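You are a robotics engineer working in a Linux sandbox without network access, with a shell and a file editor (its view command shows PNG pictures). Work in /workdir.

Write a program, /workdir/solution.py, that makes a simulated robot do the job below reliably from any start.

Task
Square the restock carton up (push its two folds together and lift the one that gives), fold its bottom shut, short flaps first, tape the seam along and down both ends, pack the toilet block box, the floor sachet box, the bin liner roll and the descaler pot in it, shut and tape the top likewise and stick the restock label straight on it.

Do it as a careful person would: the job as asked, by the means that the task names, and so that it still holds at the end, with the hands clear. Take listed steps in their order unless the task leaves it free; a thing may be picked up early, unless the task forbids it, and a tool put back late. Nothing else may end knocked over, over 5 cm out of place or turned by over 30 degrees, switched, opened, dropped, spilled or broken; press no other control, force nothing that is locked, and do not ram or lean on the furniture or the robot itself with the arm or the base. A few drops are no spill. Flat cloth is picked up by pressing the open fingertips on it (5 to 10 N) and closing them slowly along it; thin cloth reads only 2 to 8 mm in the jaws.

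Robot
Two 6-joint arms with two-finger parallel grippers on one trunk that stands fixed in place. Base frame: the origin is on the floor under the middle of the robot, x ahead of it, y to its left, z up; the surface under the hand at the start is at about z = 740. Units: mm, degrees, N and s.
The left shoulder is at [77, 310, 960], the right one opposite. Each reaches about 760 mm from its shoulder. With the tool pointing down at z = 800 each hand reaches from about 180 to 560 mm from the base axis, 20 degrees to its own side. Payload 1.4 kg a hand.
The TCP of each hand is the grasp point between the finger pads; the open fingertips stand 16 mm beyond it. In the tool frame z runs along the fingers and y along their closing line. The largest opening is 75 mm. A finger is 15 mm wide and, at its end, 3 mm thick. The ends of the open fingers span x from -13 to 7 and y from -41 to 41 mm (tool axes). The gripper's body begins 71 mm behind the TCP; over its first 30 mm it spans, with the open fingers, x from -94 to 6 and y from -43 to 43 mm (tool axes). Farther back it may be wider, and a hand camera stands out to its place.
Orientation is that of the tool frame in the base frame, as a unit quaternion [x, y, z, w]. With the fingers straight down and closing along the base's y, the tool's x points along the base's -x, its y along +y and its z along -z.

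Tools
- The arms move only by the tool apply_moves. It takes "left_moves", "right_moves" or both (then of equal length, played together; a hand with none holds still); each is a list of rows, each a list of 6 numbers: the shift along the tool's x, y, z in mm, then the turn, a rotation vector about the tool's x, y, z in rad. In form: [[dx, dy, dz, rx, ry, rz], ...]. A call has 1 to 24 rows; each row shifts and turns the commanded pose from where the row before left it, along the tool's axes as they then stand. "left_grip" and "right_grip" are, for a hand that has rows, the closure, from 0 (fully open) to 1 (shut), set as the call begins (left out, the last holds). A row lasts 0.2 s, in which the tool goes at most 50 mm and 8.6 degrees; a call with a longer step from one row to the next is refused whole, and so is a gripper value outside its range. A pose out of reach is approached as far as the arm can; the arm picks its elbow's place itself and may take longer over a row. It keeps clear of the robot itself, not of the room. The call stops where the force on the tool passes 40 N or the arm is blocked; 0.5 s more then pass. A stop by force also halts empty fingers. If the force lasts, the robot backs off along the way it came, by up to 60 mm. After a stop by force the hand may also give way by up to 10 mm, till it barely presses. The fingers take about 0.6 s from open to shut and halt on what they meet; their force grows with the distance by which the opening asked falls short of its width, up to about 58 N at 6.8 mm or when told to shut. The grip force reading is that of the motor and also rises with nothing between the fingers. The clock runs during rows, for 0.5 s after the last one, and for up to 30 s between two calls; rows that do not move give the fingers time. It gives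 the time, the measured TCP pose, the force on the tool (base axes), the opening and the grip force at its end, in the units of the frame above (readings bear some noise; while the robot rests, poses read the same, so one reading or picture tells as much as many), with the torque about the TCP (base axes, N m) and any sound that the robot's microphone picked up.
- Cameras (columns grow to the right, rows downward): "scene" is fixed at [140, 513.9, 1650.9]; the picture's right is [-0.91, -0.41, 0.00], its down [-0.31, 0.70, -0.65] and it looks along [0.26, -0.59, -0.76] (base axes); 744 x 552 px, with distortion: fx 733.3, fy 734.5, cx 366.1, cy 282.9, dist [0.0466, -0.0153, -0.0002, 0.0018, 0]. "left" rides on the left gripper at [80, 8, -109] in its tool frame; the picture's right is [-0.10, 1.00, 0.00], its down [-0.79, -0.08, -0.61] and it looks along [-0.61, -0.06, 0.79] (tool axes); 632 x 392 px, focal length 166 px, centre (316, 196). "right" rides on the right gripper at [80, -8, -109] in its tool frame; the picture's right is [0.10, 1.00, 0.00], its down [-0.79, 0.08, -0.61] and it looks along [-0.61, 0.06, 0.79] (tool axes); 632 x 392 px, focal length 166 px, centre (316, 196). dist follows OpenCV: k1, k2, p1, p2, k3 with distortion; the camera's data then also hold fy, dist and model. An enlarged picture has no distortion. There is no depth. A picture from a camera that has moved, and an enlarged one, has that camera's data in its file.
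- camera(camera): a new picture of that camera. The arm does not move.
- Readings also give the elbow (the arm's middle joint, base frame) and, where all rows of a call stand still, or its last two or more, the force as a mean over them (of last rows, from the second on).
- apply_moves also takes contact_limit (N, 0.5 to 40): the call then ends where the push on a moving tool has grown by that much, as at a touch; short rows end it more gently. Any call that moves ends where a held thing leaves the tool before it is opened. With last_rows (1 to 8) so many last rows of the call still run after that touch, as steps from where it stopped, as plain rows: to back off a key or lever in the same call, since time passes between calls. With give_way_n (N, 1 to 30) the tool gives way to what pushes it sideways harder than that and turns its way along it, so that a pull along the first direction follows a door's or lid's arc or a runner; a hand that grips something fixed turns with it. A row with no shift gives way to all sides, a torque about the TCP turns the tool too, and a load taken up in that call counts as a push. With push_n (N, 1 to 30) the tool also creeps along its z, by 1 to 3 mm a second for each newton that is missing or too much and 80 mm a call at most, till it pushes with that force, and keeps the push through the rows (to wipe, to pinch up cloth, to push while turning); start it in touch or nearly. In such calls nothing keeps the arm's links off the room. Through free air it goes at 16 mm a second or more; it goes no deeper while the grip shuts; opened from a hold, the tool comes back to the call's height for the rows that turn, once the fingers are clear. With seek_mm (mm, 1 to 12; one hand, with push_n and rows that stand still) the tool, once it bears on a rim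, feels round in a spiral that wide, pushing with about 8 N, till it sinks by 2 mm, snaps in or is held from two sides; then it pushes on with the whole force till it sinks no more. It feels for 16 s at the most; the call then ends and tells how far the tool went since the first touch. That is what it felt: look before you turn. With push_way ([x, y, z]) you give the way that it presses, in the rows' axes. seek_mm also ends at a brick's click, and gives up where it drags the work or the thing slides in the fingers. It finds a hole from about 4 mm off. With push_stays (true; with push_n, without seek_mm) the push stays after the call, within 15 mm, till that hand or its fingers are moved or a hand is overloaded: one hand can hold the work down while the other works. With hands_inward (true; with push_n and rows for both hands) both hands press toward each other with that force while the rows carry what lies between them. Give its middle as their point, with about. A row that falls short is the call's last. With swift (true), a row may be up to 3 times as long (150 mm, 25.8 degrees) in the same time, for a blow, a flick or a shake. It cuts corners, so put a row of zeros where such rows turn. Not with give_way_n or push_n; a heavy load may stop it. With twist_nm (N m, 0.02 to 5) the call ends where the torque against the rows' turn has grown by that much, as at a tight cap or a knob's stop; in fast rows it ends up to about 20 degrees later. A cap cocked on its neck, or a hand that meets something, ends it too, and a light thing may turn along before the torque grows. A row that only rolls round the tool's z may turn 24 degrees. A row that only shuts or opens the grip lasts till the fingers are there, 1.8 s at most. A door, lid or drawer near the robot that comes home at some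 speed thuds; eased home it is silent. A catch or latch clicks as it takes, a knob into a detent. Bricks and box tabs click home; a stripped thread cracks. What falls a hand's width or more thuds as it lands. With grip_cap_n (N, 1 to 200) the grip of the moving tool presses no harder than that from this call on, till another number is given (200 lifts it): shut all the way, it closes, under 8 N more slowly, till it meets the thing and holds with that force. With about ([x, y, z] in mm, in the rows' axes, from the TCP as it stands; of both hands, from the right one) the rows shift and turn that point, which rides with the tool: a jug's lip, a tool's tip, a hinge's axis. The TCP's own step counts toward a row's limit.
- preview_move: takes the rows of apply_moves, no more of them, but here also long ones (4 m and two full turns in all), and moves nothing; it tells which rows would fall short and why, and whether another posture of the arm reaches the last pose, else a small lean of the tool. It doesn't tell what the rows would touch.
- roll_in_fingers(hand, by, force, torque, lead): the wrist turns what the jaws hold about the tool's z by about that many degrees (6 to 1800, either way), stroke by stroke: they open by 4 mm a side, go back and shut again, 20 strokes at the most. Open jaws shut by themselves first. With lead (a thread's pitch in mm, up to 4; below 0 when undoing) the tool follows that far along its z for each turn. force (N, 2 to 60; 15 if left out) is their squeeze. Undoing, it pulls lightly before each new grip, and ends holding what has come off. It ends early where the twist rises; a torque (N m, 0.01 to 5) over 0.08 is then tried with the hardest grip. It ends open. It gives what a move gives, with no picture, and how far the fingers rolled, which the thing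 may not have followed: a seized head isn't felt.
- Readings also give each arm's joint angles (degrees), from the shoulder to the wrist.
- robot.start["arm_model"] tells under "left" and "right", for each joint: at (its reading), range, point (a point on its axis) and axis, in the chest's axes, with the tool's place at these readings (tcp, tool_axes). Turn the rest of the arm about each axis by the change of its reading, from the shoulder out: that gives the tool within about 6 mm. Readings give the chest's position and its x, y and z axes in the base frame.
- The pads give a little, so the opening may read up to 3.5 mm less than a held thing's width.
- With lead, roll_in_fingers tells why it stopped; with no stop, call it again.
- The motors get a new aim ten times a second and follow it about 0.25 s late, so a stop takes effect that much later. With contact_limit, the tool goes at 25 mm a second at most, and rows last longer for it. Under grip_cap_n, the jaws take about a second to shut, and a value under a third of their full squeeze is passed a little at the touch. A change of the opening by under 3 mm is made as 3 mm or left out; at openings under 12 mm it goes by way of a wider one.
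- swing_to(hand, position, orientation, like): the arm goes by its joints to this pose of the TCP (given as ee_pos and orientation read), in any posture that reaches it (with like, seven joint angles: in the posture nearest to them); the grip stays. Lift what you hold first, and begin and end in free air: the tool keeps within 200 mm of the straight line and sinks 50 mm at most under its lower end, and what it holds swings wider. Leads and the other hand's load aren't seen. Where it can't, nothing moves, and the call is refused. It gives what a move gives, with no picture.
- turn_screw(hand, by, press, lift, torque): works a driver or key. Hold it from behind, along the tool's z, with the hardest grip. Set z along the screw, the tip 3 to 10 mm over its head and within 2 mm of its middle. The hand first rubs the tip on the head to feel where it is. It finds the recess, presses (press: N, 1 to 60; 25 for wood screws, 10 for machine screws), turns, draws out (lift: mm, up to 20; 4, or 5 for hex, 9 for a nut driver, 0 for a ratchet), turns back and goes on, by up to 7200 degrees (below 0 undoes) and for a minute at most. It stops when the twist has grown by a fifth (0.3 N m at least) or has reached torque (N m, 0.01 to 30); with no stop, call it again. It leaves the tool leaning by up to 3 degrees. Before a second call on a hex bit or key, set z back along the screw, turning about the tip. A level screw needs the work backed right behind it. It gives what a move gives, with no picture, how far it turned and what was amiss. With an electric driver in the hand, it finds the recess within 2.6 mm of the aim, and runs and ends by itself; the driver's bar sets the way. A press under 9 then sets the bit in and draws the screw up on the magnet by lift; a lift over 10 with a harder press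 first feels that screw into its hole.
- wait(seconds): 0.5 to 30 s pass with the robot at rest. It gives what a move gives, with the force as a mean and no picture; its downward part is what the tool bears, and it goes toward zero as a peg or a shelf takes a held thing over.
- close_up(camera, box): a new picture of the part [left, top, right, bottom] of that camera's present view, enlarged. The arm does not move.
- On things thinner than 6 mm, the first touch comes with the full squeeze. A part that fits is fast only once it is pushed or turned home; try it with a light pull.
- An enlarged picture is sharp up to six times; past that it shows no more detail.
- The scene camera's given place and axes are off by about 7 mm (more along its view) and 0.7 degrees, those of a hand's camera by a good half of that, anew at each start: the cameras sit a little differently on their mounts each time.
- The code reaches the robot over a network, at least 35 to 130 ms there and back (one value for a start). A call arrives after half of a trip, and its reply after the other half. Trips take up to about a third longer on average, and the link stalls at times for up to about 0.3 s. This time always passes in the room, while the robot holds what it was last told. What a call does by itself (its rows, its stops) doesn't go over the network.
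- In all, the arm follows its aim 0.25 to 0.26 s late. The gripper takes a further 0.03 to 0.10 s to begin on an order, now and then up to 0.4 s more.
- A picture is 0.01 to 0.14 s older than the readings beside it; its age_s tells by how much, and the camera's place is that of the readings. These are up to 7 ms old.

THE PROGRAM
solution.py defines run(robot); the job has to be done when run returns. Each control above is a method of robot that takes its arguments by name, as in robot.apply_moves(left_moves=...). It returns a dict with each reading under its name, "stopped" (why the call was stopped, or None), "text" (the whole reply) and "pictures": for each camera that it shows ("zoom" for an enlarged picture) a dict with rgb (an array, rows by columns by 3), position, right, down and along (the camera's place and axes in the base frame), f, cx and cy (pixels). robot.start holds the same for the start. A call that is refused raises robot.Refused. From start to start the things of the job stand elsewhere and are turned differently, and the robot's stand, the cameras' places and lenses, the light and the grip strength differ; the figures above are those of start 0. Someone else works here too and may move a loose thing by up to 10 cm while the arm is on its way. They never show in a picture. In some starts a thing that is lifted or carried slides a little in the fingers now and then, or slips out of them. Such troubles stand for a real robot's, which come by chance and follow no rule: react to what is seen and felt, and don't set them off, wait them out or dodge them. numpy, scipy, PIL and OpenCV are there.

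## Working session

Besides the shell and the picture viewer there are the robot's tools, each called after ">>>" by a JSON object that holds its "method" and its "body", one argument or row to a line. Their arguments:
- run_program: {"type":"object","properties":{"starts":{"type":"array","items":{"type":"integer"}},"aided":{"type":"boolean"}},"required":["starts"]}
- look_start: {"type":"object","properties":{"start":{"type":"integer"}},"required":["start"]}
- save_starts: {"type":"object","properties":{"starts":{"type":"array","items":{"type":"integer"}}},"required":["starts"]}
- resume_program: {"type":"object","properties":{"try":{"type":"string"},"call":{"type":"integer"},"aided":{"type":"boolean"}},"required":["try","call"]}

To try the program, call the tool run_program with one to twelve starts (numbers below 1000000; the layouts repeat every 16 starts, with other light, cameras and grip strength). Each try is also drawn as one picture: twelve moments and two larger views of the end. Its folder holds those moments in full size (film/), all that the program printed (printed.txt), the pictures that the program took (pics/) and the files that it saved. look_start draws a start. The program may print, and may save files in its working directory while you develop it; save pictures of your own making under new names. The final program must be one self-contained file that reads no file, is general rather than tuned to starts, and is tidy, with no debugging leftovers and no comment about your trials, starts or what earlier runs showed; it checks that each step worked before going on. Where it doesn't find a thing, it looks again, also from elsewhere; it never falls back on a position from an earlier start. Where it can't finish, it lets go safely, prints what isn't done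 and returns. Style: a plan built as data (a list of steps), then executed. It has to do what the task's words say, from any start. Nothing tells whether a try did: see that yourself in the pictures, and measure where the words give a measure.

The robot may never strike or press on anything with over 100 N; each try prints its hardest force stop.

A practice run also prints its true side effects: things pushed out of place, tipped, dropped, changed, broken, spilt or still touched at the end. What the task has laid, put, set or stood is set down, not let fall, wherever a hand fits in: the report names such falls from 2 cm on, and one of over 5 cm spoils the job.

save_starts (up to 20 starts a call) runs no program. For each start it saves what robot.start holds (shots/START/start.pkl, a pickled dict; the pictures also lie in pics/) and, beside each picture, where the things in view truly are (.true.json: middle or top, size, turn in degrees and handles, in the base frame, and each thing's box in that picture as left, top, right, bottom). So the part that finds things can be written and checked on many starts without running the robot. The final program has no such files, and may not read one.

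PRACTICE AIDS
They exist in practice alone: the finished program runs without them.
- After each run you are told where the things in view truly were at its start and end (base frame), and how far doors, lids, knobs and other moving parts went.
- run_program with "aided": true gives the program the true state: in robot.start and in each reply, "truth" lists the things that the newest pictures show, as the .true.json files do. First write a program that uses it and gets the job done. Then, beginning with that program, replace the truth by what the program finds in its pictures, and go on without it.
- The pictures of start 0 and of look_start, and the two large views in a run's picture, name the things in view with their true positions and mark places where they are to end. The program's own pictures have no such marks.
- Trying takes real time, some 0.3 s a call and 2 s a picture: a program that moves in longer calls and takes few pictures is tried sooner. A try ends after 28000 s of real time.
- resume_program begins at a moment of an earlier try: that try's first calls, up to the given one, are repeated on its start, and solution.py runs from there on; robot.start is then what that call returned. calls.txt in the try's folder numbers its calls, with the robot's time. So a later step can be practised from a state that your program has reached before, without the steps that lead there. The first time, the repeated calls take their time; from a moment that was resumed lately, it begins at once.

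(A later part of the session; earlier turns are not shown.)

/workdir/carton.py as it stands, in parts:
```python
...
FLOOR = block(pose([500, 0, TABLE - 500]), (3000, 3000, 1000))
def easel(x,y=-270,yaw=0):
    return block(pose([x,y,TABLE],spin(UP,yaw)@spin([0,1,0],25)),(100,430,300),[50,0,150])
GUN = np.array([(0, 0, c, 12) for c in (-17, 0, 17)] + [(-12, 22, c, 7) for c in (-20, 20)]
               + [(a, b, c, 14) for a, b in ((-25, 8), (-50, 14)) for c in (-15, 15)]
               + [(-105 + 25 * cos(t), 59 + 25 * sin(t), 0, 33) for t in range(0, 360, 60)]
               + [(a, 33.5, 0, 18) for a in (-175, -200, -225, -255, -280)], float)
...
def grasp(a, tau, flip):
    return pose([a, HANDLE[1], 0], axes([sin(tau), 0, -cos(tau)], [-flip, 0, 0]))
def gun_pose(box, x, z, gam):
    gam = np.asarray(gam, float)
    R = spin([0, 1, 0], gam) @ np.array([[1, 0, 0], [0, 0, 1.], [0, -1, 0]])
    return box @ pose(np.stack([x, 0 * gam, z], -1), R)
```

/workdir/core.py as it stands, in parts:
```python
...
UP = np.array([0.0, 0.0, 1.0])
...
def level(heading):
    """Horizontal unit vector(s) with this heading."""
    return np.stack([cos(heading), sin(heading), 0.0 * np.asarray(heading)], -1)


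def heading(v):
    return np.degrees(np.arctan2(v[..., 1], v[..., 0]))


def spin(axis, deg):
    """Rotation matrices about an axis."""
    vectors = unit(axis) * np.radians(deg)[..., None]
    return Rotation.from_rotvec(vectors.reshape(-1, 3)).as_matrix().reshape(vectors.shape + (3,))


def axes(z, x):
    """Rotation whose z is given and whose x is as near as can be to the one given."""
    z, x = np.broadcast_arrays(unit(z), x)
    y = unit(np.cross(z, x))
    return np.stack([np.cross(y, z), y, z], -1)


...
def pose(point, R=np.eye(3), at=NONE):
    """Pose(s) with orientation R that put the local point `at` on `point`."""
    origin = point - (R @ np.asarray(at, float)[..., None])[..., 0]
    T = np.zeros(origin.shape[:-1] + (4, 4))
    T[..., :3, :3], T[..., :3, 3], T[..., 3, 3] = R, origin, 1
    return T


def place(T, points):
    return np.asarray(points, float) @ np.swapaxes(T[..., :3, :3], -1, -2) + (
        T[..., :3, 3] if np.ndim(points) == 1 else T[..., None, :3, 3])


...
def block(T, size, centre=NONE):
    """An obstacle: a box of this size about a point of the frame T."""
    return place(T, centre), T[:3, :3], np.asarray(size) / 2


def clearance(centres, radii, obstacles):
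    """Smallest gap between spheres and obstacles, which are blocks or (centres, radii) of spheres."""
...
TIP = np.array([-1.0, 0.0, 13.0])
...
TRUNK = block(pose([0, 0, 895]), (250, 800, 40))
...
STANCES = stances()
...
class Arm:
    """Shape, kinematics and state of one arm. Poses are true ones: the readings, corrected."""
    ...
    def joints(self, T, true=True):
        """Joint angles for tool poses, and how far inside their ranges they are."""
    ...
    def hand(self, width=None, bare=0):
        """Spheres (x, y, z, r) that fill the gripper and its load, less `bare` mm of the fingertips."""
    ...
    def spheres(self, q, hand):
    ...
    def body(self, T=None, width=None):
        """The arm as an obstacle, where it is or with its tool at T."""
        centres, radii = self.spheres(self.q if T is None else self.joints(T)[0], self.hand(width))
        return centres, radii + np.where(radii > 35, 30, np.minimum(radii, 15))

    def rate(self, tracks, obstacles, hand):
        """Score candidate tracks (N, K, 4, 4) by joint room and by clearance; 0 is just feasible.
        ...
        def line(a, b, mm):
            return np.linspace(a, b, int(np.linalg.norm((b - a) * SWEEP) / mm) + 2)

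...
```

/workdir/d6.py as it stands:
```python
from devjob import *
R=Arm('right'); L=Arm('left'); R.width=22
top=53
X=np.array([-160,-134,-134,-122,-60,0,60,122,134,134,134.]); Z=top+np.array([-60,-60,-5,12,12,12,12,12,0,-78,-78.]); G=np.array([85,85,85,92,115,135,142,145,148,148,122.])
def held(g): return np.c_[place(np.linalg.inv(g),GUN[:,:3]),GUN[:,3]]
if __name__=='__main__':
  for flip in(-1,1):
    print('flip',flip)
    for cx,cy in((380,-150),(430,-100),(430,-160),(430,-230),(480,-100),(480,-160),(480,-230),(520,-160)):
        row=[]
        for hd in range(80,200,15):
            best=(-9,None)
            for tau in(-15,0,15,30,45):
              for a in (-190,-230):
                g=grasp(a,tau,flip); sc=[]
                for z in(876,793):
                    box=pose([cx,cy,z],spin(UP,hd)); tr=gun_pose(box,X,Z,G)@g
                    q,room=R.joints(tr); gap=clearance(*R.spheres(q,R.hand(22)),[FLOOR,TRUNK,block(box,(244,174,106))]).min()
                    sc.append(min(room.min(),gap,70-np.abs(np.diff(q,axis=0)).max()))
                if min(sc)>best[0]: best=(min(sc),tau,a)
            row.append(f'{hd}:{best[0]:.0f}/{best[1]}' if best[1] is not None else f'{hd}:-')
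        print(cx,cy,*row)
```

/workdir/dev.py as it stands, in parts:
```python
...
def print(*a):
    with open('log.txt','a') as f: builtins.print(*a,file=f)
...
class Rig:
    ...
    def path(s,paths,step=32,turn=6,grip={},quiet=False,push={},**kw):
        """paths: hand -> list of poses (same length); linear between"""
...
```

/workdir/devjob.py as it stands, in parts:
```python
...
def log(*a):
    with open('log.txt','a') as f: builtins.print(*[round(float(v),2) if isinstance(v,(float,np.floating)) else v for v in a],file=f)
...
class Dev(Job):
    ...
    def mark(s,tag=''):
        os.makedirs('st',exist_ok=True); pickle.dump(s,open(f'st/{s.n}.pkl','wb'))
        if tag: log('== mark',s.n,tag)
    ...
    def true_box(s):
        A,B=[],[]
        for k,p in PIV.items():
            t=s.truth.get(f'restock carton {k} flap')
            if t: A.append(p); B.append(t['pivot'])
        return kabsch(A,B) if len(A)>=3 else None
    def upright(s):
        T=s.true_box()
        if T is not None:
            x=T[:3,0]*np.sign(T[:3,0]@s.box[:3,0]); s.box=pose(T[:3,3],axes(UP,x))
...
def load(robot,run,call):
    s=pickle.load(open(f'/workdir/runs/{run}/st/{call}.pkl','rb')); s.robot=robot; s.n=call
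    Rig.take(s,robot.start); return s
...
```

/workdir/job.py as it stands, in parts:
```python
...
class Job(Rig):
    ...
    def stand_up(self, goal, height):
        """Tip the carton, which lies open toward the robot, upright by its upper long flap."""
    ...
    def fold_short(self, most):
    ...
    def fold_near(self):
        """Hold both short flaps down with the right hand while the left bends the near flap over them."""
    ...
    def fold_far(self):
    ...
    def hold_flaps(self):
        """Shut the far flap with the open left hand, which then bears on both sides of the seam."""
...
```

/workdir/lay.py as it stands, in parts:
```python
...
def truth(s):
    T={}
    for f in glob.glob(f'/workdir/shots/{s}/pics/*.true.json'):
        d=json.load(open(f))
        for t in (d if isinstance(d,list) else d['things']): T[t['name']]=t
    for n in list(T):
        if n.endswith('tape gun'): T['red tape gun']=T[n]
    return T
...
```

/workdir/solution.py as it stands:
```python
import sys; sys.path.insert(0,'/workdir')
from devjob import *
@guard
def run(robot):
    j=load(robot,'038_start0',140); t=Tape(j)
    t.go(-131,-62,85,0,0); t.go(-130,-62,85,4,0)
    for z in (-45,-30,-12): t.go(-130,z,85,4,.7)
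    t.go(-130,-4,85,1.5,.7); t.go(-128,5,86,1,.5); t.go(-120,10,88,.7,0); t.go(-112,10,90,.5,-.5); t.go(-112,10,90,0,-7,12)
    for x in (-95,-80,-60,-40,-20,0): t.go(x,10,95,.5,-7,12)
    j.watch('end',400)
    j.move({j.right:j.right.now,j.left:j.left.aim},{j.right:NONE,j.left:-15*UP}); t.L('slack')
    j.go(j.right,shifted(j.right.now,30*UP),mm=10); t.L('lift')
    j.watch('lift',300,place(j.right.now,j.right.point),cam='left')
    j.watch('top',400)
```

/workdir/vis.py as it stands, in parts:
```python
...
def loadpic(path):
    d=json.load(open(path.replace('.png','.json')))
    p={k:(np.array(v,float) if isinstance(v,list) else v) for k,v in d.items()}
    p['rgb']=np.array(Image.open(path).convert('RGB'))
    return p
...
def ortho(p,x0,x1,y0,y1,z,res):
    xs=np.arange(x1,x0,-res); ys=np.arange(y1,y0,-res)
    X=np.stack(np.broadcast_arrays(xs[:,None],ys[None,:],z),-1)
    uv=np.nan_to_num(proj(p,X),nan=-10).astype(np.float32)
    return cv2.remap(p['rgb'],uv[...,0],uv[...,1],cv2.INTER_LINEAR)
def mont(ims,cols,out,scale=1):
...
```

View /workdir/start0/pics/000_scene.png

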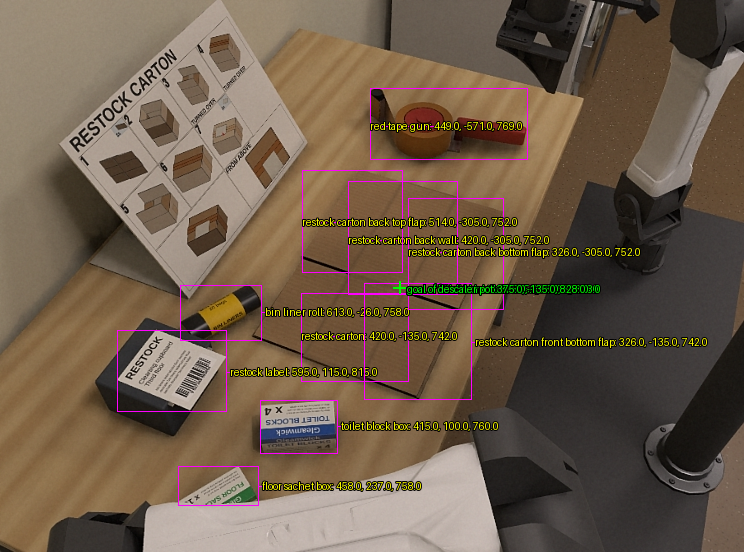

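```bash
cd /workdir && cat dry.py d7.py vis.py lay.py; cat runs/041_start0/log.txt | cut -c1-250; ls runs | tail -20
```

```text
"""kinematic dry run of a resumed solution.py: no physics, prints planner notes"""
import sys,os,numpy as np
sys.path.insert(0,'/workdir')
import devjob,core,builtins
devjob.log=lambda *a: builtins.print(*[round(float(v),2) if isinstance(v,(float,np.floating)) else v for v in a])
def move(s,tracks,push=None,width=None,**k):
    for a,t in tracks.items():
        t=np.reshape(t,(-1,4,4)); q,room=a.joints(t)
        if room.min()<0: print('   LOW ROOM',a.name,room.min().round(1),q[room.argmin()])
        a.aim=t[-1]; a.read=q[-1]-a.offset
        if width and a in width: a.width=width[a]
    return True
core.Rig.move=move
devjob.Dev.watch=lambda s,*a,**k: print(a[0])
devjob.Dev.mark=lambda s,*a,**k: None
devjob.Dev.true_box=lambda s: None
devjob.Dev.zoom_at=lambda s,*a,**k: None
class R:
    start={}
    class Refused(Exception): pass
    def __getattr__(s,n): return lambda **k:{'stopped':None,'text':''}
import solution
solution.log=devjob.log
solution.run(R())
from d6 import *
import time
R.held=None
def study(cx,cy,hd,z,tau,gam,a=-195,x0=60):
    g=grasp(a,tau,-1); R.held=held(g)
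    box=pose([cx,cy,z],spin(UP,hd))
    X=np.array([x0,118,134,134,134.]); Z=53+np.array([12,12,0,-62,-62.]); G=np.array([gam-12,gam-5,gam,gam,gam-20])
    tr=gun_pose(box,X,Z,G)@g; room=R.joints(tr)[1].min()
    obs=[FLOOR,TRUNK,block(box,(244,174,106))]+[R.body(T,22) for T in tr]
    best=(-9,)
    for x,y in((-90,-60),(-30,-60),(30,-60),(95,-62),(-90,0),(-30,0),(-60,60),(20,62),(95,62)):
        T=pose(place(box,[x,y,56]),STANCES[::2],TIP)
        sc=L.rate(T[:,None],[obs],L.hand(0,20)); k=sc.argmax()
        if sc[k]>best[0]: best=(round(sc[k],1),x,y,T[k,:3,2].round(1))
    return round(room),best
if __name__=='__main__':
  for cx,cy,hd in((430,-160,95),(430,-160,110),(430,-160,125),(480,-160,100),(480,-160,120),(430,-230,110),(430,-100,110)):
    for z in(876,793):
        print(cx,cy,hd,z,*[study(cx,cy,hd,z,15,g,x0=118) for g in(148,165)])
import numpy as np, cv2, json, pickle
from PIL import Image
def loadpic(path):
    d=json.load(open(path.replace('.png','.json')))
    p={k:(np.array(v,float) if isinstance(v,list) else v) for k,v in d.items()}
    p['rgb']=np.array(Image.open(path).convert('RGB'))
    return p
def proj(p,X):
    X=np.asarray(X,float)-p['position']
    z=X@p['along']; z=np.where(z>1,z,np.nan)
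    x=X@p['right']/z; y=X@p['down']/z
    if p.get('dist') is not None:
        k1,k2,p1,p2,k3=p['dist'][:5]; r2=x*x+y*y
        r2=np.where(r2<1.5,r2,np.nan)
        g=1+k1*r2+k2*r2*r2+k3*r2**3
        x,y=x*g+2*p1*x*y+p2*(r2+2*x*x), y*g+p1*(r2+2*y*y)+2*p2*x*y
    return np.stack([p['f']*x+p['cx'],p.get('fy',p['f'])*y+p['cy']],-1)
def ortho(p,x0,x1,y0,y1,z,res):
    xs=np.arange(x1,x0,-res); ys=np.arange(y1,y0,-res)
    X=np.stack(np.broadcast_arrays(xs[:,None],ys[None,:],z),-1)
    uv=np.nan_to_num(proj(p,X),nan=-10).astype(np.float32)
    return cv2.remap(p['rgb'],uv[...,0],uv[...,1],cv2.INTER_LINEAR)
def mont(ims,cols,out,scale=1):
    ims=[np.array(Image.open(i).convert('RGB')) if isinstance(i,str) else i for i in ims]
    if scale!=1: ims=[cv2.resize(i,None,fx=scale,fy=scale,interpolation=cv2.INTER_AREA) for i in ims]
    h=max(i.shape[0] for i in ims); w=max(i.shape[1] for i in ims)
    rows=-(-len(ims)//cols)
    W=np.zeros((rows*h,cols*w,3),np.uint8)
    for k,i in enumerate(ims): W[k//cols*h:k//cols*h+i.shape[0],k%cols*w:k%cols*w+i.shape[1]]=i
    Image.fromarray(W).save(out)
import json,glob
def truth(s):
    T={}
    for f in glob.glob(f'/workdir/shots/{s}/pics/*.true.json'):
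        d=json.load(open(f))
        for t in (d if isinstance(d,list) else d['things']): T[t['name']]=t
    for n in list(T):
        if n.endswith('tape gun'): T['red tape gun']=T[n]
    return T
if __name__=='__main__':
  for s in range(16):
    T=truth(s)
    print(s,*[f"{n.split()[-2][:3]+n.split()[-1][:3]}:{int(T[n]['centre'][0])},{int(T[n]['centre'][1])},{int(T[n]['yaw'])}" for n in ['restock carton','red tape gun','restock label','toilet block box','floor sachet box','bin liner roll','descaler pot'] if n in T])
-131,-62 #141 roller [-136.7    0.4  -58.2] err [-5.7  0.4  3.8] gam 85 tilt [1.  0.1] F [-4.2 -3.3 -2.5] w 21.8 L [84.4 -6.4 57.3]
-130,-62 #142 roller [-132.1    0.7  -58.5] err [-2.1  0.7  3.5] gam 85 tilt [0.4 0.1] F [-8.8 -2.3 -2.8] w 21.8 L [82.5 -6.5 58.1]
  >> 143 260.6 ['heard: rip']
-130,-45 #143 roller [-132.1    1.5  -42.9] err [-2.1  1.5  2.1] gam 85 tilt [0.7 0.1] F [-5.   2.7 -9.8] w 21.8 L [82.5 -6.8 58.2]
-130,-30 #144 roller [-132.2    0.4  -27.6] err [-2.2  0.4  2.4] gam 85 tilt [0.8 0.1] F [-5.6  0.9 -8. ] w 21.8 L [82.5 -6.8 58.2]
  >> 145 263.1 ['heard: rip']
-130,-12 #145 roller [-132.1    0.6   -9.3] err [-2.1  0.6  2.7] gam 85 tilt [ 0.7 -0. ] F [-4.3 -0.  -8.3] w 21.8 L [82.6 -6.7 58.2]
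-130,-4 #146 roller [-131.4   -1.     1.3] err [-1.4 -1.   5.3] gam 85 tilt [ 0.6 -0.6] F [-1.9  0.2 -7.5] w 21.8 L [83.7 -6.5 57.9]
-128,5 #147 roller [-124.4    0.9    9.9] err [3.6 0.9 4.9] gam 86 tilt [-0.3 -0.3] F [-0.8  0.  -6.4] w 21.8 L [84.2 -5.9 57.3]
-120,10 #148 roller [-112.2    2.3   13.4] err [7.8 2.3 3.4] gam 87 tilt [-0.8 -0.1] F [-0.3  1.3 -8.4] w 21.8 L [84.3 -6.  57.4]
-112,10 #149 roller [-105.8    2.4   12.8] err [6.2 2.4 2.8] gam 89 tilt [-0.3  0.1] F [-2.5 -2.7 -1. ] w 21.8 L [84.1 -6.  57.4]
  >> 150 268.6 ['heard: rip']
-112,10 #150 roller [-107.8    5.5    9.9] err [ 4.2  5.5 -0.1] gam 89 tilt [-0.1  0.9] F [-1.4 -3.6  5.5] w 21.8 L [84.1 -5.8 58. ]
  >> 151 270.4 ['heard: rip']
-95,10 #151 roller [-96.4   3.5   9.6] err [-1.4  3.5 -0.4] gam 95 tilt [0.3 0.5] F [-2.7 -3.3  3.9] w 21.8 L [83.8 -5.6 58.1]
-80,10 #152 roller [-81.1   3.8   9.7] err [-1.1  3.8 -0.3] gam 95 tilt [0.1 0.5] F [-1.2 -0.8  3. ] w 21.8 L [83.7 -5.8 58.2]
  >> 153 272.9 ['heard: rip']
-60,10 #153 roller [-62.1   4.9   9.7] err [-2.1  4.9 -0.3] gam 95 tilt [0.2 0.5] F [-1.8 -0.4  3. ] w 21.8 L [83.7 -5.7 58.2]
  >> 154 274.2 ['heard: rip']
-40,10 #154 roller [-42.7   3.    9.9] err [-2.7  3.  -0.1] gam 95 tilt [0.6 0.5] F [-2.7  3.3  1.1] w 21.8 L [83.7 -5.7 58.2]
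  >> 155 275.6 ['heard: rip']
-20,10 #155 roller [-23.4   2.   10. ] err [-3.4  2.  -0. ] gam 95 tilt [0.3 0.6] F [-2.7  3.  -0.2] w 21.8 L [83.7 -5.7 58.2]
  >> 156 277.0 ['heard: rip']
0,10 #156 roller [-2.5  1.  10.2] err [-2.5  1.   0.2] gam 95 tilt [0.4 0.3] F [-2.2  1.9  1.6] w 21.8 L [83.7 -5.7 58.2]
end #157 t277 | l [410. -57. 935.] err [5. 1. 4.] F[-0.  3. 10.] w44 | r [ 436. -156. 1135.] err [ 0. -2.  0.] F[-2. -2.  2.] w22
      [ 419. -141.  876.] hd 101 z [   1.    0. -100.] bB90 bT0 bW90 fB90 lB90 lT0 lW90 rB90 
slack #158 roller [-0.8  0.6 11.5] err [ 1.7 -0.4  1.3] gam 95 tilt [0.6 0.1] F [-1.4  1.5 -5.6] w 21.8 L [85.  -5.  56.9]
lift #159 roller [ 0.8  3.1 39.5] err [ 1.5  2.5 -2.1] gam 94 tilt [0.9 0.8] F [-2.2  0.2 -5.1] w 21.8 L [84.9 -5.  56.9]
lift #160 t280 | l [409. -56. 933.] err [4. 2. 3.] F[-0.  2. 14.] w44 | r [ 435. -156. 1164.] err [-0.  0. -2.] F[ 0. -2. -5.] w22
      [ 419. -141.  876.] hd 101 z [   1.    0. -100.] bB90 bT0 bW90 fB90 lB90 lT0 lW90 rB90 
top #161 t280 | l [409. -56. 933.] err [4. 2. 3.] F[-0.  2. 14.] w44 | r [ 435. -156. 1164.] err [-0.  0. -2.] F[ 0. -2. -5.] w22
      [ 419. -141.  876.] hd 101 z [   1.    0. -100.] bB90 bT0 bW90 fB90 lB90 lT0 lW90 rB90 
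022_start0
023_start0
024_start0
025_start0
026_start0
027_start0
028_start0
029_start0
030_start0
031_start0
032_start0
033_start0
034_start0
035_start0
036_start0
037_start0
038_start0
039_start0
040_start0
041_start0
```

```bash
cd /workdir && cat > solution.py <<'E'
import sys; sys.path.insert(0,'/workdir')
from devjob import *
@guard
def run(robot):
    j=load(robot,'028_start0',66)
    log(j.things, j.box[:3,3], j.lower if hasattr(j,'lower') else None)
    T=j.true_box()
    if T is not None: j.box=pose(T[:3,3]*[1,1,0]+[0,0,827],axes(-level(heading(T[:3,0])-90),T[:3,0]))
    j.stand_up(np.array([440,-170,120]),876); j.upright(); j.fold_short(135); j.upright()
    j.fold_near(); j.upright(); j.fold_far(); j.upright(); j.hold_flaps(); j.upright()
    j.mark('held')
E
cat runs/038_start0/solution.py; cat runs/029_start0/solution.py; python3 dry.py
```

```text
import sys; sys.path.insert(0,'/workdir')
from devjob import *
@guard
def run(robot):
    j=load(robot,'037_start0',131); j.upright(); R=j.right; u=j.box[:3,0]
    j.take_gun(pose([360,-604,769],spin(UP,10),HANDLE))
    j.watch('lifted',at=R.tip); log(true_gun(j), place(R.now@np.linalg.inv(j.grip),HANDLE), heading((R.now@np.linalg.inv(j.grip))[:3,0]))
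    P=lambda x,z,g: gun_pose(j.box,np.array(x,float),53+np.array(z,float),g)@j.grip
    def W(tag):
        j.watch(tag,500,place(R.now,R.point)+40*UP); G=np.linalg.inv(j.box)@R.now@np.linalg.inv(j.grip)
        log('      roller',G[:3,3]-[0,0,53],'gam',np.degrees(np.arctan2(-G[2,0],G[0,0])), [t for n,t in j.truth.items() if 'tape' in n and 'gun' not in n])
    j.travel(R,P(-165,-60,85),j.room()+j.shape())
    W('ready')
    j.go(R,P(-134,-60,85),mm=8); j.go(R,R.aim,push=3*u); W('on wall')
    j.go(R,P(-134,-30,85),push=3*u+2*UP,mm=6); W('up')
    j.go(R,P(-134,-3,85),push=3*u+2*UP,mm=6); W('up')
    j.go(R,[P(-130.5,8.5,88),P(-122,12,92)],push=np.array([3*u-1*UP,2*u-3*UP]),mm=5); W('corner')
    j.go(R,P(-90,12,95),push=3*u-4*UP,mm=6); W('top')
    j.go(R,P(-50,12,95),push=3*u-4*UP,mm=6); W('top')
import sys; sys.path.insert(0,'/workdir')
from devjob import *
@guard
def run(robot):
    j=load(robot,'028_start0',80); j.box[:3,3]=[430,-132,876]
    j.fold_short(135)
[(array([ 798.7, -270. ,  854.8]), array([[ 0.9,  0. ,  0.4],
       [ 0. ,  1. ,  0. ],
       [-0.4,  0. ,  0.9]]), array([ 50., 215., 150.])), (array([621., 115., 777.]), array([[1., 0., 0.],
       [0., 1., 0.],
       [0., 0., 1.]]), array([75., 60., 39.])), (array([415., 100., 760.]), array([[ 0.9, -0.5,  0. ],
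       [ 0.5,  0.9,  0. ],
       [ 0. ,  0. ,  1. ]]), array([50., 26., 20.])), (array([458., 237., 760.]), array([[ 0.5, -0.8,  0. ],
       [ 0.8,  0.5,  0. ],
       [ 0. ,  0. ,  1. ]]), array([42.5, 24. , 18. ])), (array([613., -26., 760.]), array([[-0.5,  0.9,  0. ],
       [-0.9, -0.5,  0. ],
       [ 0. ,  0. ,  1. ]]), array([60., 22., 18.])), (array([323., 236., 760.]), array([[1., 0., 0.],
       [0., 1., 0.],
       [0., 0., 1.]]), array([26. , 26. , 20.5]))] [ 426. -139.  827.] (0, 0, 0, 0)
   stand the carton up right 14 score -1.81 z [ 0.3  0.7 -0.7] x [-1.   0.2 -0.2]
Traceback (most recent call last):
  File "/workdir/devjob.py", line 63, in run
    try: f(robot)
         ~^^^^^^^
  File "/workdir/solution.py", line 9, in run
    j.stand_up(np.array([440,-170,120]),876); j.upright(); j.fold_short(135); j.upright()
    ~~~~~~~~~~^^^^^^^^^^^^^^^^^^^^^^^^^^^^^^
  File "/workdir/job.py", line 77, in stand_up
    track = self.best(arm, tracks, [s[:-2] for s in shapes], arm.hand(50), 'stand the carton up', -np.abs(skew) / 200)
  File "/workdir/job.py", line 17, in best
    raise Failed(f'the {arm.name} hand cannot reach to {what}')
core.Failed: the right hand cannot reach to stand the carton up
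```

```bash
cd /workdir && cat runs/028_start0/solution.py; cut -c1-220 runs/028_start0/log.txt; python3 - <<'E'
import pickle
from devjob import *
s=pickle.load(open('runs/028_start0/st/66.pkl','rb')); print(s.box, s.upper, s.truth.keys()); print(s.true_box())
E
```

```text
import sys; sys.path.insert(0,'/workdir')
from devjob import *
@guard
def run(robot):
    d=pickle.load(open('/workdir/runs/018_start0/state.pkl','rb')); k=max(d['hist']); cmd,sent,lead=d['hist'][k][:3]
    j=Dev.__new__(Dev); j.robot=robot; j.left,j.right=j.arms=Arm('left'),Arm('right'); j.n=64; j.started=True; j.scene=d['scene']
    j.take(robot.wait(seconds=.5))
    for a in j.arms: a.offset,a.base=OFF0[a.name],BASE0[a.name]; a.aim,a.sent,a.lead=cmd[a.name],sent[a.name],lead[a.name]
    j.things=[easel(690),block(pose([621,115,777]),(150,120,78))]+[block(pose([x,y,760],spin(UP,w)),s) for x,y,w,s in ((415,100,28,(100,52,40)),(458,237,58,(85,48,36)),(613,-26,-118,(120,44,36)),(323,236,0,(52,52,41)))]
    j.box=pose([426,-139,827]); j.upper=j.lower=(0,0,0,0); j.watch('start')
    T=j.true_box(); j.box=pose(T[:3,3]*[1,1,0]+[0,0,827],axes(-level(heading(T[:3,0])-90),T[:3,0]))
    j.stand_up(np.array([440,-130,100.]),876)
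    j.upright(); j.mark('standing')
    j.fold_short(110)
start #66 t106 | l [348. 201. 952.] err [-1.  1. -0.] F[ 2. -1. -1.] w0 | r [ 421. -339.  958.] err [-1. -1. -0.] F[-3.  1. -1.] w40
      [ 426. -159.  828.] hd 90 z [100.   0.   2.] bB0 bT0 bW101 fB0 lB0 lW79 rB0 rT0 rW79 
   stand the carton up right 14 score 1.18 z [ 0.7  0.3 -0.7] x [ 0.2 -0.9 -0.2]
tipped #71 t120 | l [348. 202. 952.] err [-2.  1. -0.] F[ 1. -0.  0.] w0 | r [ 514. -169. 1024.] err [-2. -1. -5.] F[-5. -0. -3.] w60
      [ 516. -160.  890.] hd 87 z [ 81.  -1. -59.] bB0 bT0 bW103 fB0 lB0 lW77 rB0 rT0 rW77 
pinched #73 t122 | l [348. 202. 952.] err [-2.  1. -0.] F[ 2. -1.  0.] w0 | r [ 515. -169. 1023.] err [-1. -1. -6.] F[-2.  0.  0.] w3
      [ 526. -160.  895.] hd 85 z [ 74.  -2. -67.] bB-3 bT0 bW102 fB0 lB0 lW78 rB0 rT0 rW78 
carried #75 t126 | l [348. 202. 952.] err [-2.  1. -0.] F[ 1. -1.  1.] w0 | r [ 305. -149. 1027.] err [-4. -0. -2.] F[ 4. -1.  3.] w3
      [ 312. -147.  900.] hd 95 z [ 72.   7. -69.] bB-1 bT0 bW101 fB0 lB0 lW79 rB0 rT0 rW79 
loose #78 t130 | l [348. 202. 952.] err [-2.  2. -0.] F[ 2. -0.  0.] w0 | r [ 432. -126. 1020.] err [-1.  1. -2.] F[-3. -2. -3.] w50
      [ 389. -136.  887.] hd 96 z [ 17.   1. -99.] bB1 bT0 bW100 fB0 lB0 lW80 rB0 rT0 rW80 
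free #80 t134 | l [348. 202. 952.] err [-2.  2. -0.] F[ 2. -1. -0.] w0 | r [ 532. -107. 1024.] err [ 5.  3. -3.] F[-2.  0. -0.] w49
      [ 421. -131.  877.] hd 97 z [  -1.   -1. -100.] bB-1 bT0 bW101 fB0 lB0 lT0 lW79 rB0 rW79 
== mark 80 standing
   fold a short flap left 8064 score 0.89 z [ 0.5 -0.5 -0.8] x [-0.7  0.3 -0.6]
   fold a short flap right 8064 score 0.88 z [ 0.3  0.6 -0.8] x [-0.6 -0.5 -0.6]
ready #83 t142 | l [403.  11. 988.] err [-1. -1. -2.] F[-2.  2. -1.] w0 | r [ 440. -273.  992.] err [ 2. -1.  2.] F[-0.  1.  0.] w0
      [ 430. -132.  876.] hd 98 z [   0.    0. -100.] bB-1 bW102 fB0 lB0 lT0 lW78 rB0 rT0 rW78 
fold #85 t144 | l [414. -20. 984.] err [ 4. 14. -2.] F[-5.  8. -2.] w0 | r [ 438. -241.  989.] err [  5. -14.   3.] F[ 3. -5.  3.] w0
      [ 431. -131.  876.] hd 98 z [   0.    0. -100.] bB-1 bW103 fB0 lB12 lT0 lW77 rB12 rT0 rW77 
fold #87 t146 | l [430. -49. 966.] err [17. 20. 20.] F[0. 7. 9.] w0 | r [ 449. -212.  966.] err [ 21. -20.  20.] F[ 3. -7.  9.] w0
      [ 443. -134.  876.] hd 99 z [  -0.   -0. -100.] bB-7 bW99 fB-6 lB43 lT0 lW81 rB47 rT0 rW81 
fold #89 t148 | l [447. -67. 946.] err [33.  3. 38.] F[2. 2. 8.] w0 | r [ 457. -208.  942.] err [ 28. -16.  34.] F[-2. -5. 12.] w0
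      [ 456. -140.  875.] hd 101 z [  -2.   -0. -100.] bB-5 bW93 fB-3 lB70 lT0 lW87 rB76 rT0 rW87 
free #91 t150 | l [407.  -8. 994.] err [ 1. -2.  0.] F[ 3. -4.  1.] w0 | r [ 435. -256.  993.] err [-1. -1. -1.] F[-5.  3. -3.] w0
      [ 428. -142.  876.] hd 102 z [   0.    0. -100.] bB-2 bW94 fB-1 lB34 lT0 lW86 rB37 rT0 rW86 
[[   1.    0.    0.  426.]
 [   0.    1.    0. -139.]
 [   0.    0.    1.  827.]
 [   0.    0.    0.    1.]] (0, 0, 0, 0) dict_keys(['restock carton', 'toilet block box', 'floor sachet box', 'bin liner roll', 'descaler pot', 'restock label', 'restock carton right wall', 'restock carton right bottom flap', 'restock carton back wall', 'restock carton right top flap', 'restock carton back bottom flap', 'restock carton back top flap', 'restock carton left bottom flap', 'restock carton left wall', 'red tape gun', 'restock carton front bottom flap'])
[[  -0.    -0.     1.   426.3]
 [   1.    -0.1    0.  -158.6]
 [   0.1    1.     0.   828.4]
 [   0.     0.     0.     1. ]]
```

```bash
cd /workdir && cat > solution.py <<'E'
import sys; sys.path.insert(0,'/workdir')
from devjob import *
@guard
def run(robot):
    j=load(robot,'028_start0',66)
    j.box=pose([426,-159,827],axes(-UP*0+[-1,0,0],[0,1,0]))
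    j.stand_up(np.array([440,-170,120]),876); j.upright(); j.fold_short(135); j.upright()
    j.fold_near(); j.upright(); j.fold_far(); j.upright(); j.hold_flaps(); j.upright()
    j.mark('held')
E
python3 dry.py
```

```text
   stand the carton up right 14 score 1.08 z [ 0.7  0.  -0.7] x [ 0. -1.  0.]
tipped
pinched
carried
loose
free
   fold a short flap left score 0.35 z [ 0.6 -0.4 -0.7] x [-0.8 -0.4 -0.5] z [ 0.4 -0.2 -0.9] x [-0.9 -0.4 -0.3]
   fold a short flap right score -1.0 z [ 0.1 -0.2 -1. ] x [ 0.8 -0.6  0.2] z [ 0.1 -0.2 -1. ] x [ 0.8 -0.6  0.2]
Traceback (most recent call last):
  File "/workdir/devjob.py", line 63, in run
    try: f(robot)
         ~^^^^^^^
  File "/workdir/solution.py", line 7, in run
    j.stand_up(np.array([440,-170,120]),876); j.upright(); j.fold_short(135); j.upright()
                                                           ~~~~~~~~~~~~^^^^^
  File "/workdir/job.py", line 110, in fold_short
    tracks[arm] = self.stroke(arm, points, [[beyond, *s] for s in shapes], arm.hand(0, 30), 'fold a short flap')
                  ~~~~~~~~~~~^^^^^^^^^^^^^^^^^^^^^^^^^^^^^^^^^^^^^^^^^^^^^^^^^^^^^^^^^^^^^^^^^^^^^^^^^^^^^^^^^^^
  File "/workdir/job.py", line 24, in stroke
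    raise Failed(f'the {arm.name} hand cannot reach to {what}')
core.Failed: the right hand cannot reach to fold a short flap
```

```bash
cd /workdir && cat d6.py | head -40; cat > d8.py <<'E'
from carton import *
import sys
L,R=Arm('left'),Arm('right'); L.width=R.width=22
def held(g): return np.c_[place(np.linalg.inv(g),GUN[:,:3]),GUN[:,3]]
def study(cx,cy,hd,z,tau,gam,a=-195,ex=640):
    g=grasp(a,tau,-1); R.held=held(g)
    box=pose([cx,cy,z],spin(UP,hd))
    X=np.array([-134,-134,0,60,118,134,134,134.]); Z=53+np.array([-62,0,12,12,12,0,-62,-62.]); G=np.array([85,85,95,100,gam-15,gam,gam,gam-15])
    tr=gun_pose(box,X,Z,G)@g; room=R.joints(tr)[1].min()
    obs=[FLOOR,TRUNK,easel(ex),block(box,(244,174,106))]+[R.body(T,22) for T in tr[2:]]
    res=[]
    for x,y in((-90,-60),(-30,-60),(30,-60),(95,-62),(-90,0),(-30,0),(-90,60),(-30,60),(20,62),(95,62)):
        T=pose(place(box,[x,y,56]),STANCES[::2],TIP)
        sc=L.rate(T[:,None],[obs],L.hand(0,20)); k=sc.argmax()
        res.append((round(float(sc[k]),1),x,y,T[k,:3,2].round(1).tolist()))
    return round(room),sorted(res)[::-1][:2]
if __name__=='__main__':
  for cx,cy,hd in((419,-141,101),(430,-160,110),(430,-230,100),(430,-230,110),(400,-230,110),(400,-280,100),(400,-280,90),(430,-280,110)):
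    for z in(876,793):
      for tau in (0,15,30):
        print(cx,cy,hd,z,tau,study(cx,cy,hd,z,tau,140))
E
time python3 d8.py
```

```text
from devjob import *
R=Arm('right'); L=Arm('left'); R.width=22
top=53
X=np.array([-160,-134,-134,-122,-60,0,60,122,134,134,134.]); Z=top+np.array([-60,-60,-5,12,12,12,12,12,0,-78,-78.]); G=np.array([85,85,85,92,115,135,142,145,148,148,122.])
def held(g): return np.c_[place(np.linalg.inv(g),GUN[:,:3]),GUN[:,3]]
if __name__=='__main__':
  for flip in(-1,1):
    print('flip',flip)
    for cx,cy in((380,-150),(430,-100),(430,-160),(430,-230),(480,-100),(480,-160),(480,-230),(520,-160)):
        row=[]
        for hd in range(80,200,15):
            best=(-9,None)
            for tau in(-15,0,15,30,45):
              for a in (-190,-230):
                g=grasp(a,tau,flip); sc=[]
                for z in(876,793):
                    box=pose([cx,cy,z],spin(UP,hd)); tr=gun_pose(box,X,Z,G)@g
                    q,room=R.joints(tr); gap=clearance(*R.spheres(q,R.hand(22)),[FLOOR,TRUNK,block(box,(244,174,106))]).min()
                    sc.append(min(room.min(),gap,70-np.abs(np.diff(q,axis=0)).max()))
                if min(sc)>best[0]: best=(min(sc),tau,a)
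            row.append(f'{hd}:{best[0]:.0f}/{best[1]}' if best[1] is not None else f'{hd}:-')
        print(cx,cy,*row)
419 -141 101 876 0 (27, [(-1.0, 95, 62, [0.0, 0.0, -1.0]), (-1.0, 95, -62, [0.0, 0.0, -1.0])])
419 -141 101 876 15 (18, [(-0.4, -90, 60, [1.0, 0.0, -0.1]), (-1.0, 95, 62, [0.0, 0.0, -1.0])])
419 -141 101 876 30 (-16, [(-1.0, 95, 62, [0.0, 0.0, -1.0]), (-1.0, 95, -62, [0.0, 0.0, -1.0])])
419 -141 101 793 0 (16, [(-1.0, 95, 62, [0.0, 0.0, -1.0]), (-1.0, 95, -62, [0.0, 0.0, -1.0])])
419 -141 101 793 15 (18, [(-0.9, -90, 60, [1.0, 0.0, 0.1]), (-1.0, 95, 62, [0.0, 0.0, -1.0])])
419 -141 101 793 30 (8, [(-0.7, -90, 60, [1.0, 0.0, 0.1]), (-1.0, 95, 62, [0.0, 0.0, -1.0])])
430 -160 110 876 0 (34, [(-1.0, 95, 62, [0.0, 0.0, -1.0]), (-1.0, 95, -62, [0.0, 0.0, -1.0])])
430 -160 110 876 15 (25, [(-1.0, 95, 62, [0.0, 0.0, -1.0]), (-1.0, 95, -62, [0.0, 0.0, -1.0])])
430 -160 110 876 30 (21, [(-0.8, 20, 62, [1.0, 0.0, 0.1]), (-0.9, -30, 60, [1.0, 0.0, 0.1])])
430 -160 110 793 0 (16, [(0.4, 95, -62, [-0.1, -0.9, -0.5]), (-1.0, 95, 62, [0.0, 0.0, -1.0])])
430 -160 110 793 15 (25, [(0.0, 95, -62, [-0.2, -0.9, -0.3]), (-1.0, 95, 62, [0.0, 0.0, -1.0])])
430 -160 110 793 30 (21, [(-0.8, 20, 62, [0.9, 0.2, -0.3]), (-1.0, 95, 62, [0.0, 0.0, -1.0])])
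430 -230 100 876 0 (33, [(-0.8, 95, -62, [-0.3, -0.9, 0.1]), (-1.0, 95, 62, [0.0, 0.0, -1.0])])
430 -230 100 876 15 (23, [(-0.7, -30, 60, [1.0, -0.2, 0.1]), (-1.0, 95, 62, [0.0, 0.0, -1.0])])
430 -230 100 876 30 (20, [(-0.3, 20, 62, [1.0, 0.0, -0.1]), (-0.3, -30, 60, [1.0, -0.2, -0.1])])
430 -230 100 793 0 (15, [(-1.0, 95, 62, [0.0, 0.0, -1.0]), (-1.0, 95, -62, [0.2, 0.0, -1.0])])
430 -230 100 793 15 (23, [(-1.0, 95, 62, [0.0, 0.0, -1.0]), (-1.0, 95, -62, [0.2, 0.0, -1.0])])
430 -230 100 793 30 (20, [(-0.0, -30, 60, [0.9, -0.2, -0.3]), (-0.1, 95, 62, [0.9, 0.2, -0.3])])
430 -230 110 876 0 (30, [(-0.3, 95, -62, [-0.2, -0.9, -0.3]), (-1.0, 95, 62, [0.2, 0.0, -1.0])])
430 -230 110 876 15 (28, [(-0.3, 95, -62, [-0.2, -0.9, -0.3]), (-1.0, 95, 62, [0.2, 0.0, -1.0])])
430 -230 110 876 30 (23, [(-0.7, 95, -62, [-0.3, -0.9, 0.1]), (-0.8, 20, 62, [1.0, 0.0, 0.1])])
430 -230 110 793 0 (7, [(0.1, 95, -62, [-0.1, -0.7, -0.7]), (-1.0, 95, 62, [0.0, 0.0, -1.0])])
430 -230 110 793 15 (28, [(0.1, 95, -62, [-0.1, -0.7, -0.7]), (-1.0, 95, 62, [0.0, 0.0, -1.0])])
430 -230 110 793 30 (23, [(-0.6, 95, -62, [-0.3, -0.9, -0.1]), (-1.0, 95, 62, [0.0, 0.0, -1.0])])
400 -230 110 876 0 (29, [(0.0, 95, -62, [-0.2, -0.9, -0.3]), (-0.8, -30, -60, [-0.3, -0.9, 0.1])])
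400 -230 110 876 15 (23, [(0.0, 95, -62, [-0.2, -0.9, -0.3]), (-0.8, -30, -60, [-0.3, -0.9, 0.1])])
400 -230 110 876 30 (20, [(-0.3, 95, -62, [-0.3, -0.9, -0.1]), (-0.8, -30, -60, [-0.3, -0.9, 0.1])])
400 -230 110 793 0 (6, [(0.8, 95, -62, [-0.1, -0.7, -0.7]), (-0.7, 30, -60, [-0.1, -0.9, -0.5])])
400 -230 110 793 15 (23, [(0.8, 95, -62, [-0.1, -0.7, -0.7]), (-0.7, 30, -60, [-0.1, -0.9, -0.5])])
400 -230 110 793 30 (20, [(-0.7, 95, -62, [-0.1, -1.0, 0.1]), (-1.0, 95, 62, [0.0, 0.0, -1.0])])
400 -280 100 876 0 (30, [(-0.7, 95, -62, [-0.3, -0.9, 0.1]), (-1.0, 95, 62, [-0.0, -0.2, -1.0])])
400 -280 100 876 15 (22, [(-0.7, 95, -62, [-0.3, -0.9, 0.1]), (-1.0, 95, 62, [-0.0, -0.2, -1.0])])
400 -280 100 876 30 (19, [(-0.3, -30, 60, [0.9, -0.4, -0.1]), (-0.9, 20, 62, [1.0, -0.2, -0.1])])
400 -280 100 793 0 (7, [(-0.7, 95, -62, [-0.3, -0.9, 0.1]), (-1.0, 95, 62, [0.0, 0.0, -1.0])])
400 -280 100 793 15 (22, [(-0.7, 95, -62, [-0.3, -0.9, 0.1]), (-1.0, 95, 62, [0.0, 0.0, -1.0])])
400 -280 100 793 30 (19, [(-0.6, -30, 60, [1.0, 0.0, -0.1]), (-0.7, 20, 62, [1.0, 0.0, -0.1])])
400 -280 90 876 0 (27, [(-0.7, 95, -62, [-0.3, -0.9, 0.1]), (-1.0, 95, 62, [0.2, 0.0, -1.0])])
400 -280 90 876 15 (18, [(-0.3, -90, 60, [0.8, -0.6, -0.1]), (-0.6, 20, 62, [1.0, 0.0, -0.1])])
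400 -280 90 876 30 (18, [(-0.4, 95, 62, [0.9, -0.4, -0.1]), (-0.5, 20, 62, [0.7, -0.7, -0.1])])
400 -280 90 793 0 (14, [(-1.0, 95, 62, [0.0, 0.0, -1.0]), (-1.0, 95, -62, [0.4, 0.0, -0.9])])
400 -280 90 793 15 (18, [(-1.0, 95, 62, [0.0, 0.0, -1.0]), (-1.0, 95, -62, [0.4, 0.0, -0.9])])
400 -280 90 793 30 (18, [(0.1, -90, 60, [0.6, -0.7, -0.3]), (-0.4, 95, 62, [0.9, 0.2, -0.3])])
430 -280 110 876 0 (23, [(0.2, 95, -62, [-0.1, -0.9, -0.5]), (-0.7, 30, -60, [-0.5, -0.9, -0.1])])
430 -280 110 876 15 (31, [(0.2, 95, -62, [-0.1, -0.9, -0.5]), (-0.7, 30, -60, [-0.5, -0.9, -0.1])])
430 -280 110 876 30 (25, [(0.0, 95, -62, [-0.2, -0.9, -0.3]), (-0.8, 20, 62, [1.0, -0.2, 0.1])])
430 -280 110 793 0 (1, [(0.2, 95, -62, [-0.4, -0.9, -0.3]), (-1.0, 95, 62, [0.2, 0.0, -1.0])])
430 -280 110 793 15 (25, [(0.2, 95, -62, [-0.4, -0.9, -0.3]), (-1.0, 95, 62, [0.2, 0.0, -1.0])])
430 -280 110 793 30 (25, [(-0.1, 95, -62, [-0.2, -0.9, -0.3]), (-1.0, 95, 62, [0.2, 0.0, -1.0])])
real	0m15.293s
user	0m14.692s
sys	0m0.724s
```

```bash
cd /workdir && cat > d9.py <<'E'
from carton import *
import sys
L,R=Arm('left'),Arm('right'); L.width=R.width=22
def held(g): return np.c_[place(np.linalg.inv(g),GUN[:,:3]),GUN[:,3]]
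ST=STANCES[::2]; ST=ST[ST[:,2,2]<-.3]
def study(cx,cy,hd,z,a=-195,ex=640,taus=(0,15,30,45),hold=True):
    box=pose([cx,cy,z],spin(UP,hd)); out=[]
    for tau in taus:
      g=grasp(a,tau,-1); R.held=held(g)
      for g1 in (60,85):
       for g2 in (140,160):
        X=np.array([-150,-134,-134,0,60,118,134,134,134.]); Z=53+np.array([-62,-62,0,12,12,12,0,-62,-62.]); G=np.array([g1,g1,g1,g1+10,100,g2-15,g2,g2,125])
        tr=gun_pose(box,X,Z,G)@g; q,room=R.joints(tr)
        gap=clearance(*R.spheres(q,R.hand(22)[:-len(GUN)]),[FLOOR,TRUNK,easel(ex),block(box,(244,174,106))]).min()
        room=min(room.min(),gap,70-np.abs(np.diff(q,axis=0)).max())
        if room<10: continue
        obs=[FLOOR,TRUNK,easel(ex),block(box,(244,174,106))]+[R.body(T,22) for T in tr[4:]]
        best=(-9,)
        for x,y in((-60,-62),(30,-62),(95,-62),(-60,62),(20,62),(95,62)):
            T=pose(place(box,[x,y,56]),ST,TIP)
            sc=L.rate(T[:,None],[obs],L.hand(0,20)); k=sc.argmax()
            best=max(best,(round(float(sc[k]),1),x,y))
        out.append((min(round(room/15,1),best[0]),tau,g1,g2,round(room),best))
    return max(out) if out else None
if __name__=='__main__':
  z=int(sys.argv[1])
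  for cx,cy in((400,-100),(400,-180),(400,-260),(460,-60),(460,-140),(460,-220)):
    for hd in (110,125,140,155,170):
        print(cx,cy,hd,z,study(cx,cy,hd,z),flush=True)
E
(python3 d9.py 876 > v/o1.txt &  python3 d9.py 793 > v/o2.txt; wait); paste v/o1.txt v/o2.txt | sed 's/np.float64//g'
```

```text
400 -100 110 876 (-0.9, 0, 85, 140, 27, (-0.9, 95, -62))	400 -100 110 793 (-1.0, 30, 85, 140, 18, (-1.0, 95, 62))
400 -100 125 876 (0.8, 15, 85, 140, 27, (0.8, 95, -62))	400 -100 125 793 ((0.9), 15, 85, 140, 14, (1.1, 95, -62))
400 -100 140 876 (1.1, 30, 85, 140, 23, (1.1, 95, -62))	400 -100 140 793 ((1.1), 45, 85, 140, 16, (1.3, 95, -62))
400 -100 155 876 ((1.1), 15, 85, 140, 17, (1.4, 95, -62))	400 -100 155 793 None
400 -100 170 876 None	400 -100 170 793 None
400 -180 110 876 (-0.5, 0, 85, 160, 22, (-0.5, 95, -62))	400 -180 110 793 (0.5, 15, 85, 140, 21, (0.5, 95, -62))
400 -180 125 876 (0.8, 30, 85, 140, 22, (0.8, 95, -62))	400 -180 125 793 ((0.9), 15, 85, 140, 14, (1.1, 95, -62))
400 -180 140 876 ((0.8), 30, 85, 140, 12, (1.1, 95, -62))	400 -180 140 793 ((1.1), 45, 85, 140, 16, (1.3, 95, -62))
400 -180 155 876 None	400 -180 155 793 None
400 -180 170 876 None	400 -180 170 793 None
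400 -260 110 876 (0.1, 30, 85, 140, 21, (0.1, 95, -62))	400 -260 110 793 (0.8, 15, 85, 140, 21, (0.8, 95, -62))
400 -260 125 876 None	400 -260 125 793 (0.8, 45, 85, 140, 18, (0.8, 95, -62))
400 -260 140 876 None	400 -260 140 793 None
400 -260 155 876 None	400 -260 155 793 None
400 -260 170 876 None	400 -260 170 793 None
460 -60 110 876 (-1.0, 15, 85, 160, 18, (-1.0, 95, 62))	460 -60 110 793 (-1.0, 15, 85, 140, 25, (-1.0, 95, 62))
460 -60 125 876 (0.4, 0, 85, 160, 23, (0.4, 95, -62))	460 -60 125 793 (0.5, 15, 85, 140, 35, (0.5, 95, -62))
460 -60 140 876 ((1.0), 15, 85, 160, 15, (1.0, 95, -62))	460 -60 140 793 (1.1, 30, 85, 140, 29, (1.1, 95, -62))
460 -60 155 876 ((1.1), 0, 85, 140, 16, (1.1, 95, -62))	460 -60 155 793 ((1.1), 15, 85, 140, 17, (1.4, 95, -62))
460 -60 170 876 None	460 -60 170 793 None
460 -140 110 876 (-0.8, 30, 85, 140, 20, (-0.8, 20, 62))	460 -140 110 793 (-0.1, 30, 85, 140, 23, (-0.1, -60, 62))
460 -140 125 876 (0.8, 15, 85, 160, 16, (0.8, 95, -62))	460 -140 125 793 (0.8, 15, 85, 140, 31, (0.8, 95, -62))
460 -140 140 876 (1.1, 15, 85, 140, 25, (1.1, 95, -62))	460 -140 140 793 (1.1, 30, 85, 140, 23, (1.1, 95, -62))
460 -140 155 876 None	460 -140 155 793 None
460 -140 170 876 None	460 -140 170 793 None
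460 -220 110 876 (-0.4, 15, 85, 140, 31, (-0.4, 95, -62))	460 -220 110 793 (-0.1, 45, 85, 140, 26, (-0.1, 95, 62))
460 -220 125 876 ((0.8), 30, 85, 140, 12, (0.8, 95, -62))	460 -220 125 793 (0.8, 30, 85, 140, 22, (0.8, 95, -62))
460 -220 140 876 ((0.9), 15, 85, 140, 14, (1.0, 95, -62))	460 -220 140 793 None
460 -220 155 876 None	460 -220 155 793 None
460 -220 170 876 None	460 -220 170 793 None
```

```bash
cd /workdir && cat ov.py; python3 lay.py; python3 ov.py; ls -t v | head -5
```

```text
import sys,glob
from devjob import *
from vis import *
def over(run,n,pic,sc=1):
    j=pickle.load(open(f'runs/{run}/st/{n}.pkl','rb')); p=loadpic(f'runs/{run}/pics/{pic}_zoom.png'); im=p['rgb'].copy()
    im=(255*(im/255.)**.6).astype(np.uint8)
    for a in j.arms:
        c,r=a.spheres(a.q,a.hand()); uv=proj(p,c); z=(c-p['position'])@p['along']
        for u,rr,zz in zip(uv,r,z):
            if np.isfinite(u[0]) and rr>12: cv2.circle(im,(int(u[0]),int(u[1])),int(p['f']*rr/zz),(0,255,0),1)
    return im
if __name__=='__main__':
    mont([over(*a.split(':')) for a in sys.argv[1:]],2,'v/a.png')
0 rescar:420,-135,-90 tapgun:449,-571,10 reslab:595,115,-90 blobox:415,100,28 sacbox:458,237,58 linrol:613,-26,-118 despot:323,236,-176
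1 rescar:494,-76,-60 reslab:748,93,-67 blobox:417,139,-17 sacbox:554,183,84 linrol:458,308,-130 despot:576,290,150
2 rescar:373,-120,-97 reslab:579,194,-105 blobox:296,132,-75 sacbox:403,83,-142 linrol:275,302,-86 despot:372,310,21
3 rescar:445,-81,-95 reslab:610,218,-121 blobox:295,161,71 sacbox:407,116,-104 linrol:286,319,-54 despot:471,304,151
4 rescar:528,-138,-91 reslab:665,113,-91 blobox:523,133,-23 sacbox:325,-61,50 linrol:613,249,-164 despot:394,131,-111
5 rescar:327,-169,-147 reslab:727,-107,-164 blobox:483,9,-18 sacbox:623,205,-138 linrol:642,-16,-151 despot:421,92,120
6 rescar:501,-135,-79 reslab:726,149,-87 blobox:502,60,-27 sacbox:576,195,142 linrol:429,190,-56 despot:636,92,126
7 rescar:470,-35,-90 reslab:645,215,-90 blobox:365,351,-37 sacbox:362,162,135 linrol:390,265,1 despot:559,176,116
8 rescar:486,-176,-97 reslab:725,60,-61 blobox:419,19,143 sacbox:599,65,126 linrol:377,199,-83 despot:454,117,-105
9 rescar:520,-235,-90 reslab:695,15,-90 blobox:388,-42,-91 sacbox:515,-21,132 linrol:508,161,-145 despot:609,25,66
10 rescar:452,-285,-73 reslab:647,-44,-64 blobox:355,-53,-99 sacbox:501,1,21 linrol:421,129,30 despot:617,158,140
11 reslab:749,39,-60 blobox:410,25,-13 sacbox:549,75,25 linrol:408,142,35 despot:518,255,-44
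12 reslab:645,15,-90 blobox:375,-35,-2 sacbox:507,-65,15 linrol:332,86,68 despot:549,46,6
13 reslab:645,115,-90 blobox:413,52,-89 sacbox:512,168,-58 linrol:341,87,-95 despot:394,235,109
14 rescar:373,-67,-66 reslab:583,125,-106 blobox:300,134,-165 sacbox:419,158,-141 linrol:518,317,11 despot:269,247,-105
15 rescar:503,-111,-97 reslab:634,104,-73 blobox:321,54,-54 sacbox:338,255,-12 linrol:325,160,-13 despot:446,122,-168
o1.txt
o2.txt
a.png
b.png
vox0.npyTraceback (most recent call last):
  File "/workdir/ov.py", line 13, in <module>
    mont([over(*a.split(':')) for a in sys.argv[1:]],2,'v/a.png')
    ~~~~^^^^^^^^^^^^^^^^^^^^^^^^^^^^^^^^^^^^^^^^^^^^^^^^^^^^^^^^^
  File "/workdir/vis.py", line 26, in mont
    h=max(i.shape[0] for i in ims); w=max(i.shape[1] for i in ims)
ValueError: max() iterable argument is empty
```

```bash
cd /workdir && python3 - <<'E'
import glob
from vis import *
ims=[]
for s in range(16):
    p=loadpic(glob.glob(f'shots/{s}/pics/*scene.png')[0])
    im=ortho(p,100,900,-800,450,740,2.6); im=(255*(im/255.)**.7).astype(np.uint8).copy()
    for x in range(200,900,100): cv2.line(im,(0,int((900-x)/2.6)),(8,int((900-x)/2.6)),(0,255,255),1)
    for x,y in((400,-100),(430,-200)): cv2.circle(im,(int((450-y)/2.6),int((900-x)/2.6)),3,(0,255,255),-1)
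    cv2.putText(im,str(s),(15,20),0,.7,(0,255,255),2); ims.append(im)
mont(ims,4,'v/a.png')
E
```

```text
(no output)
```

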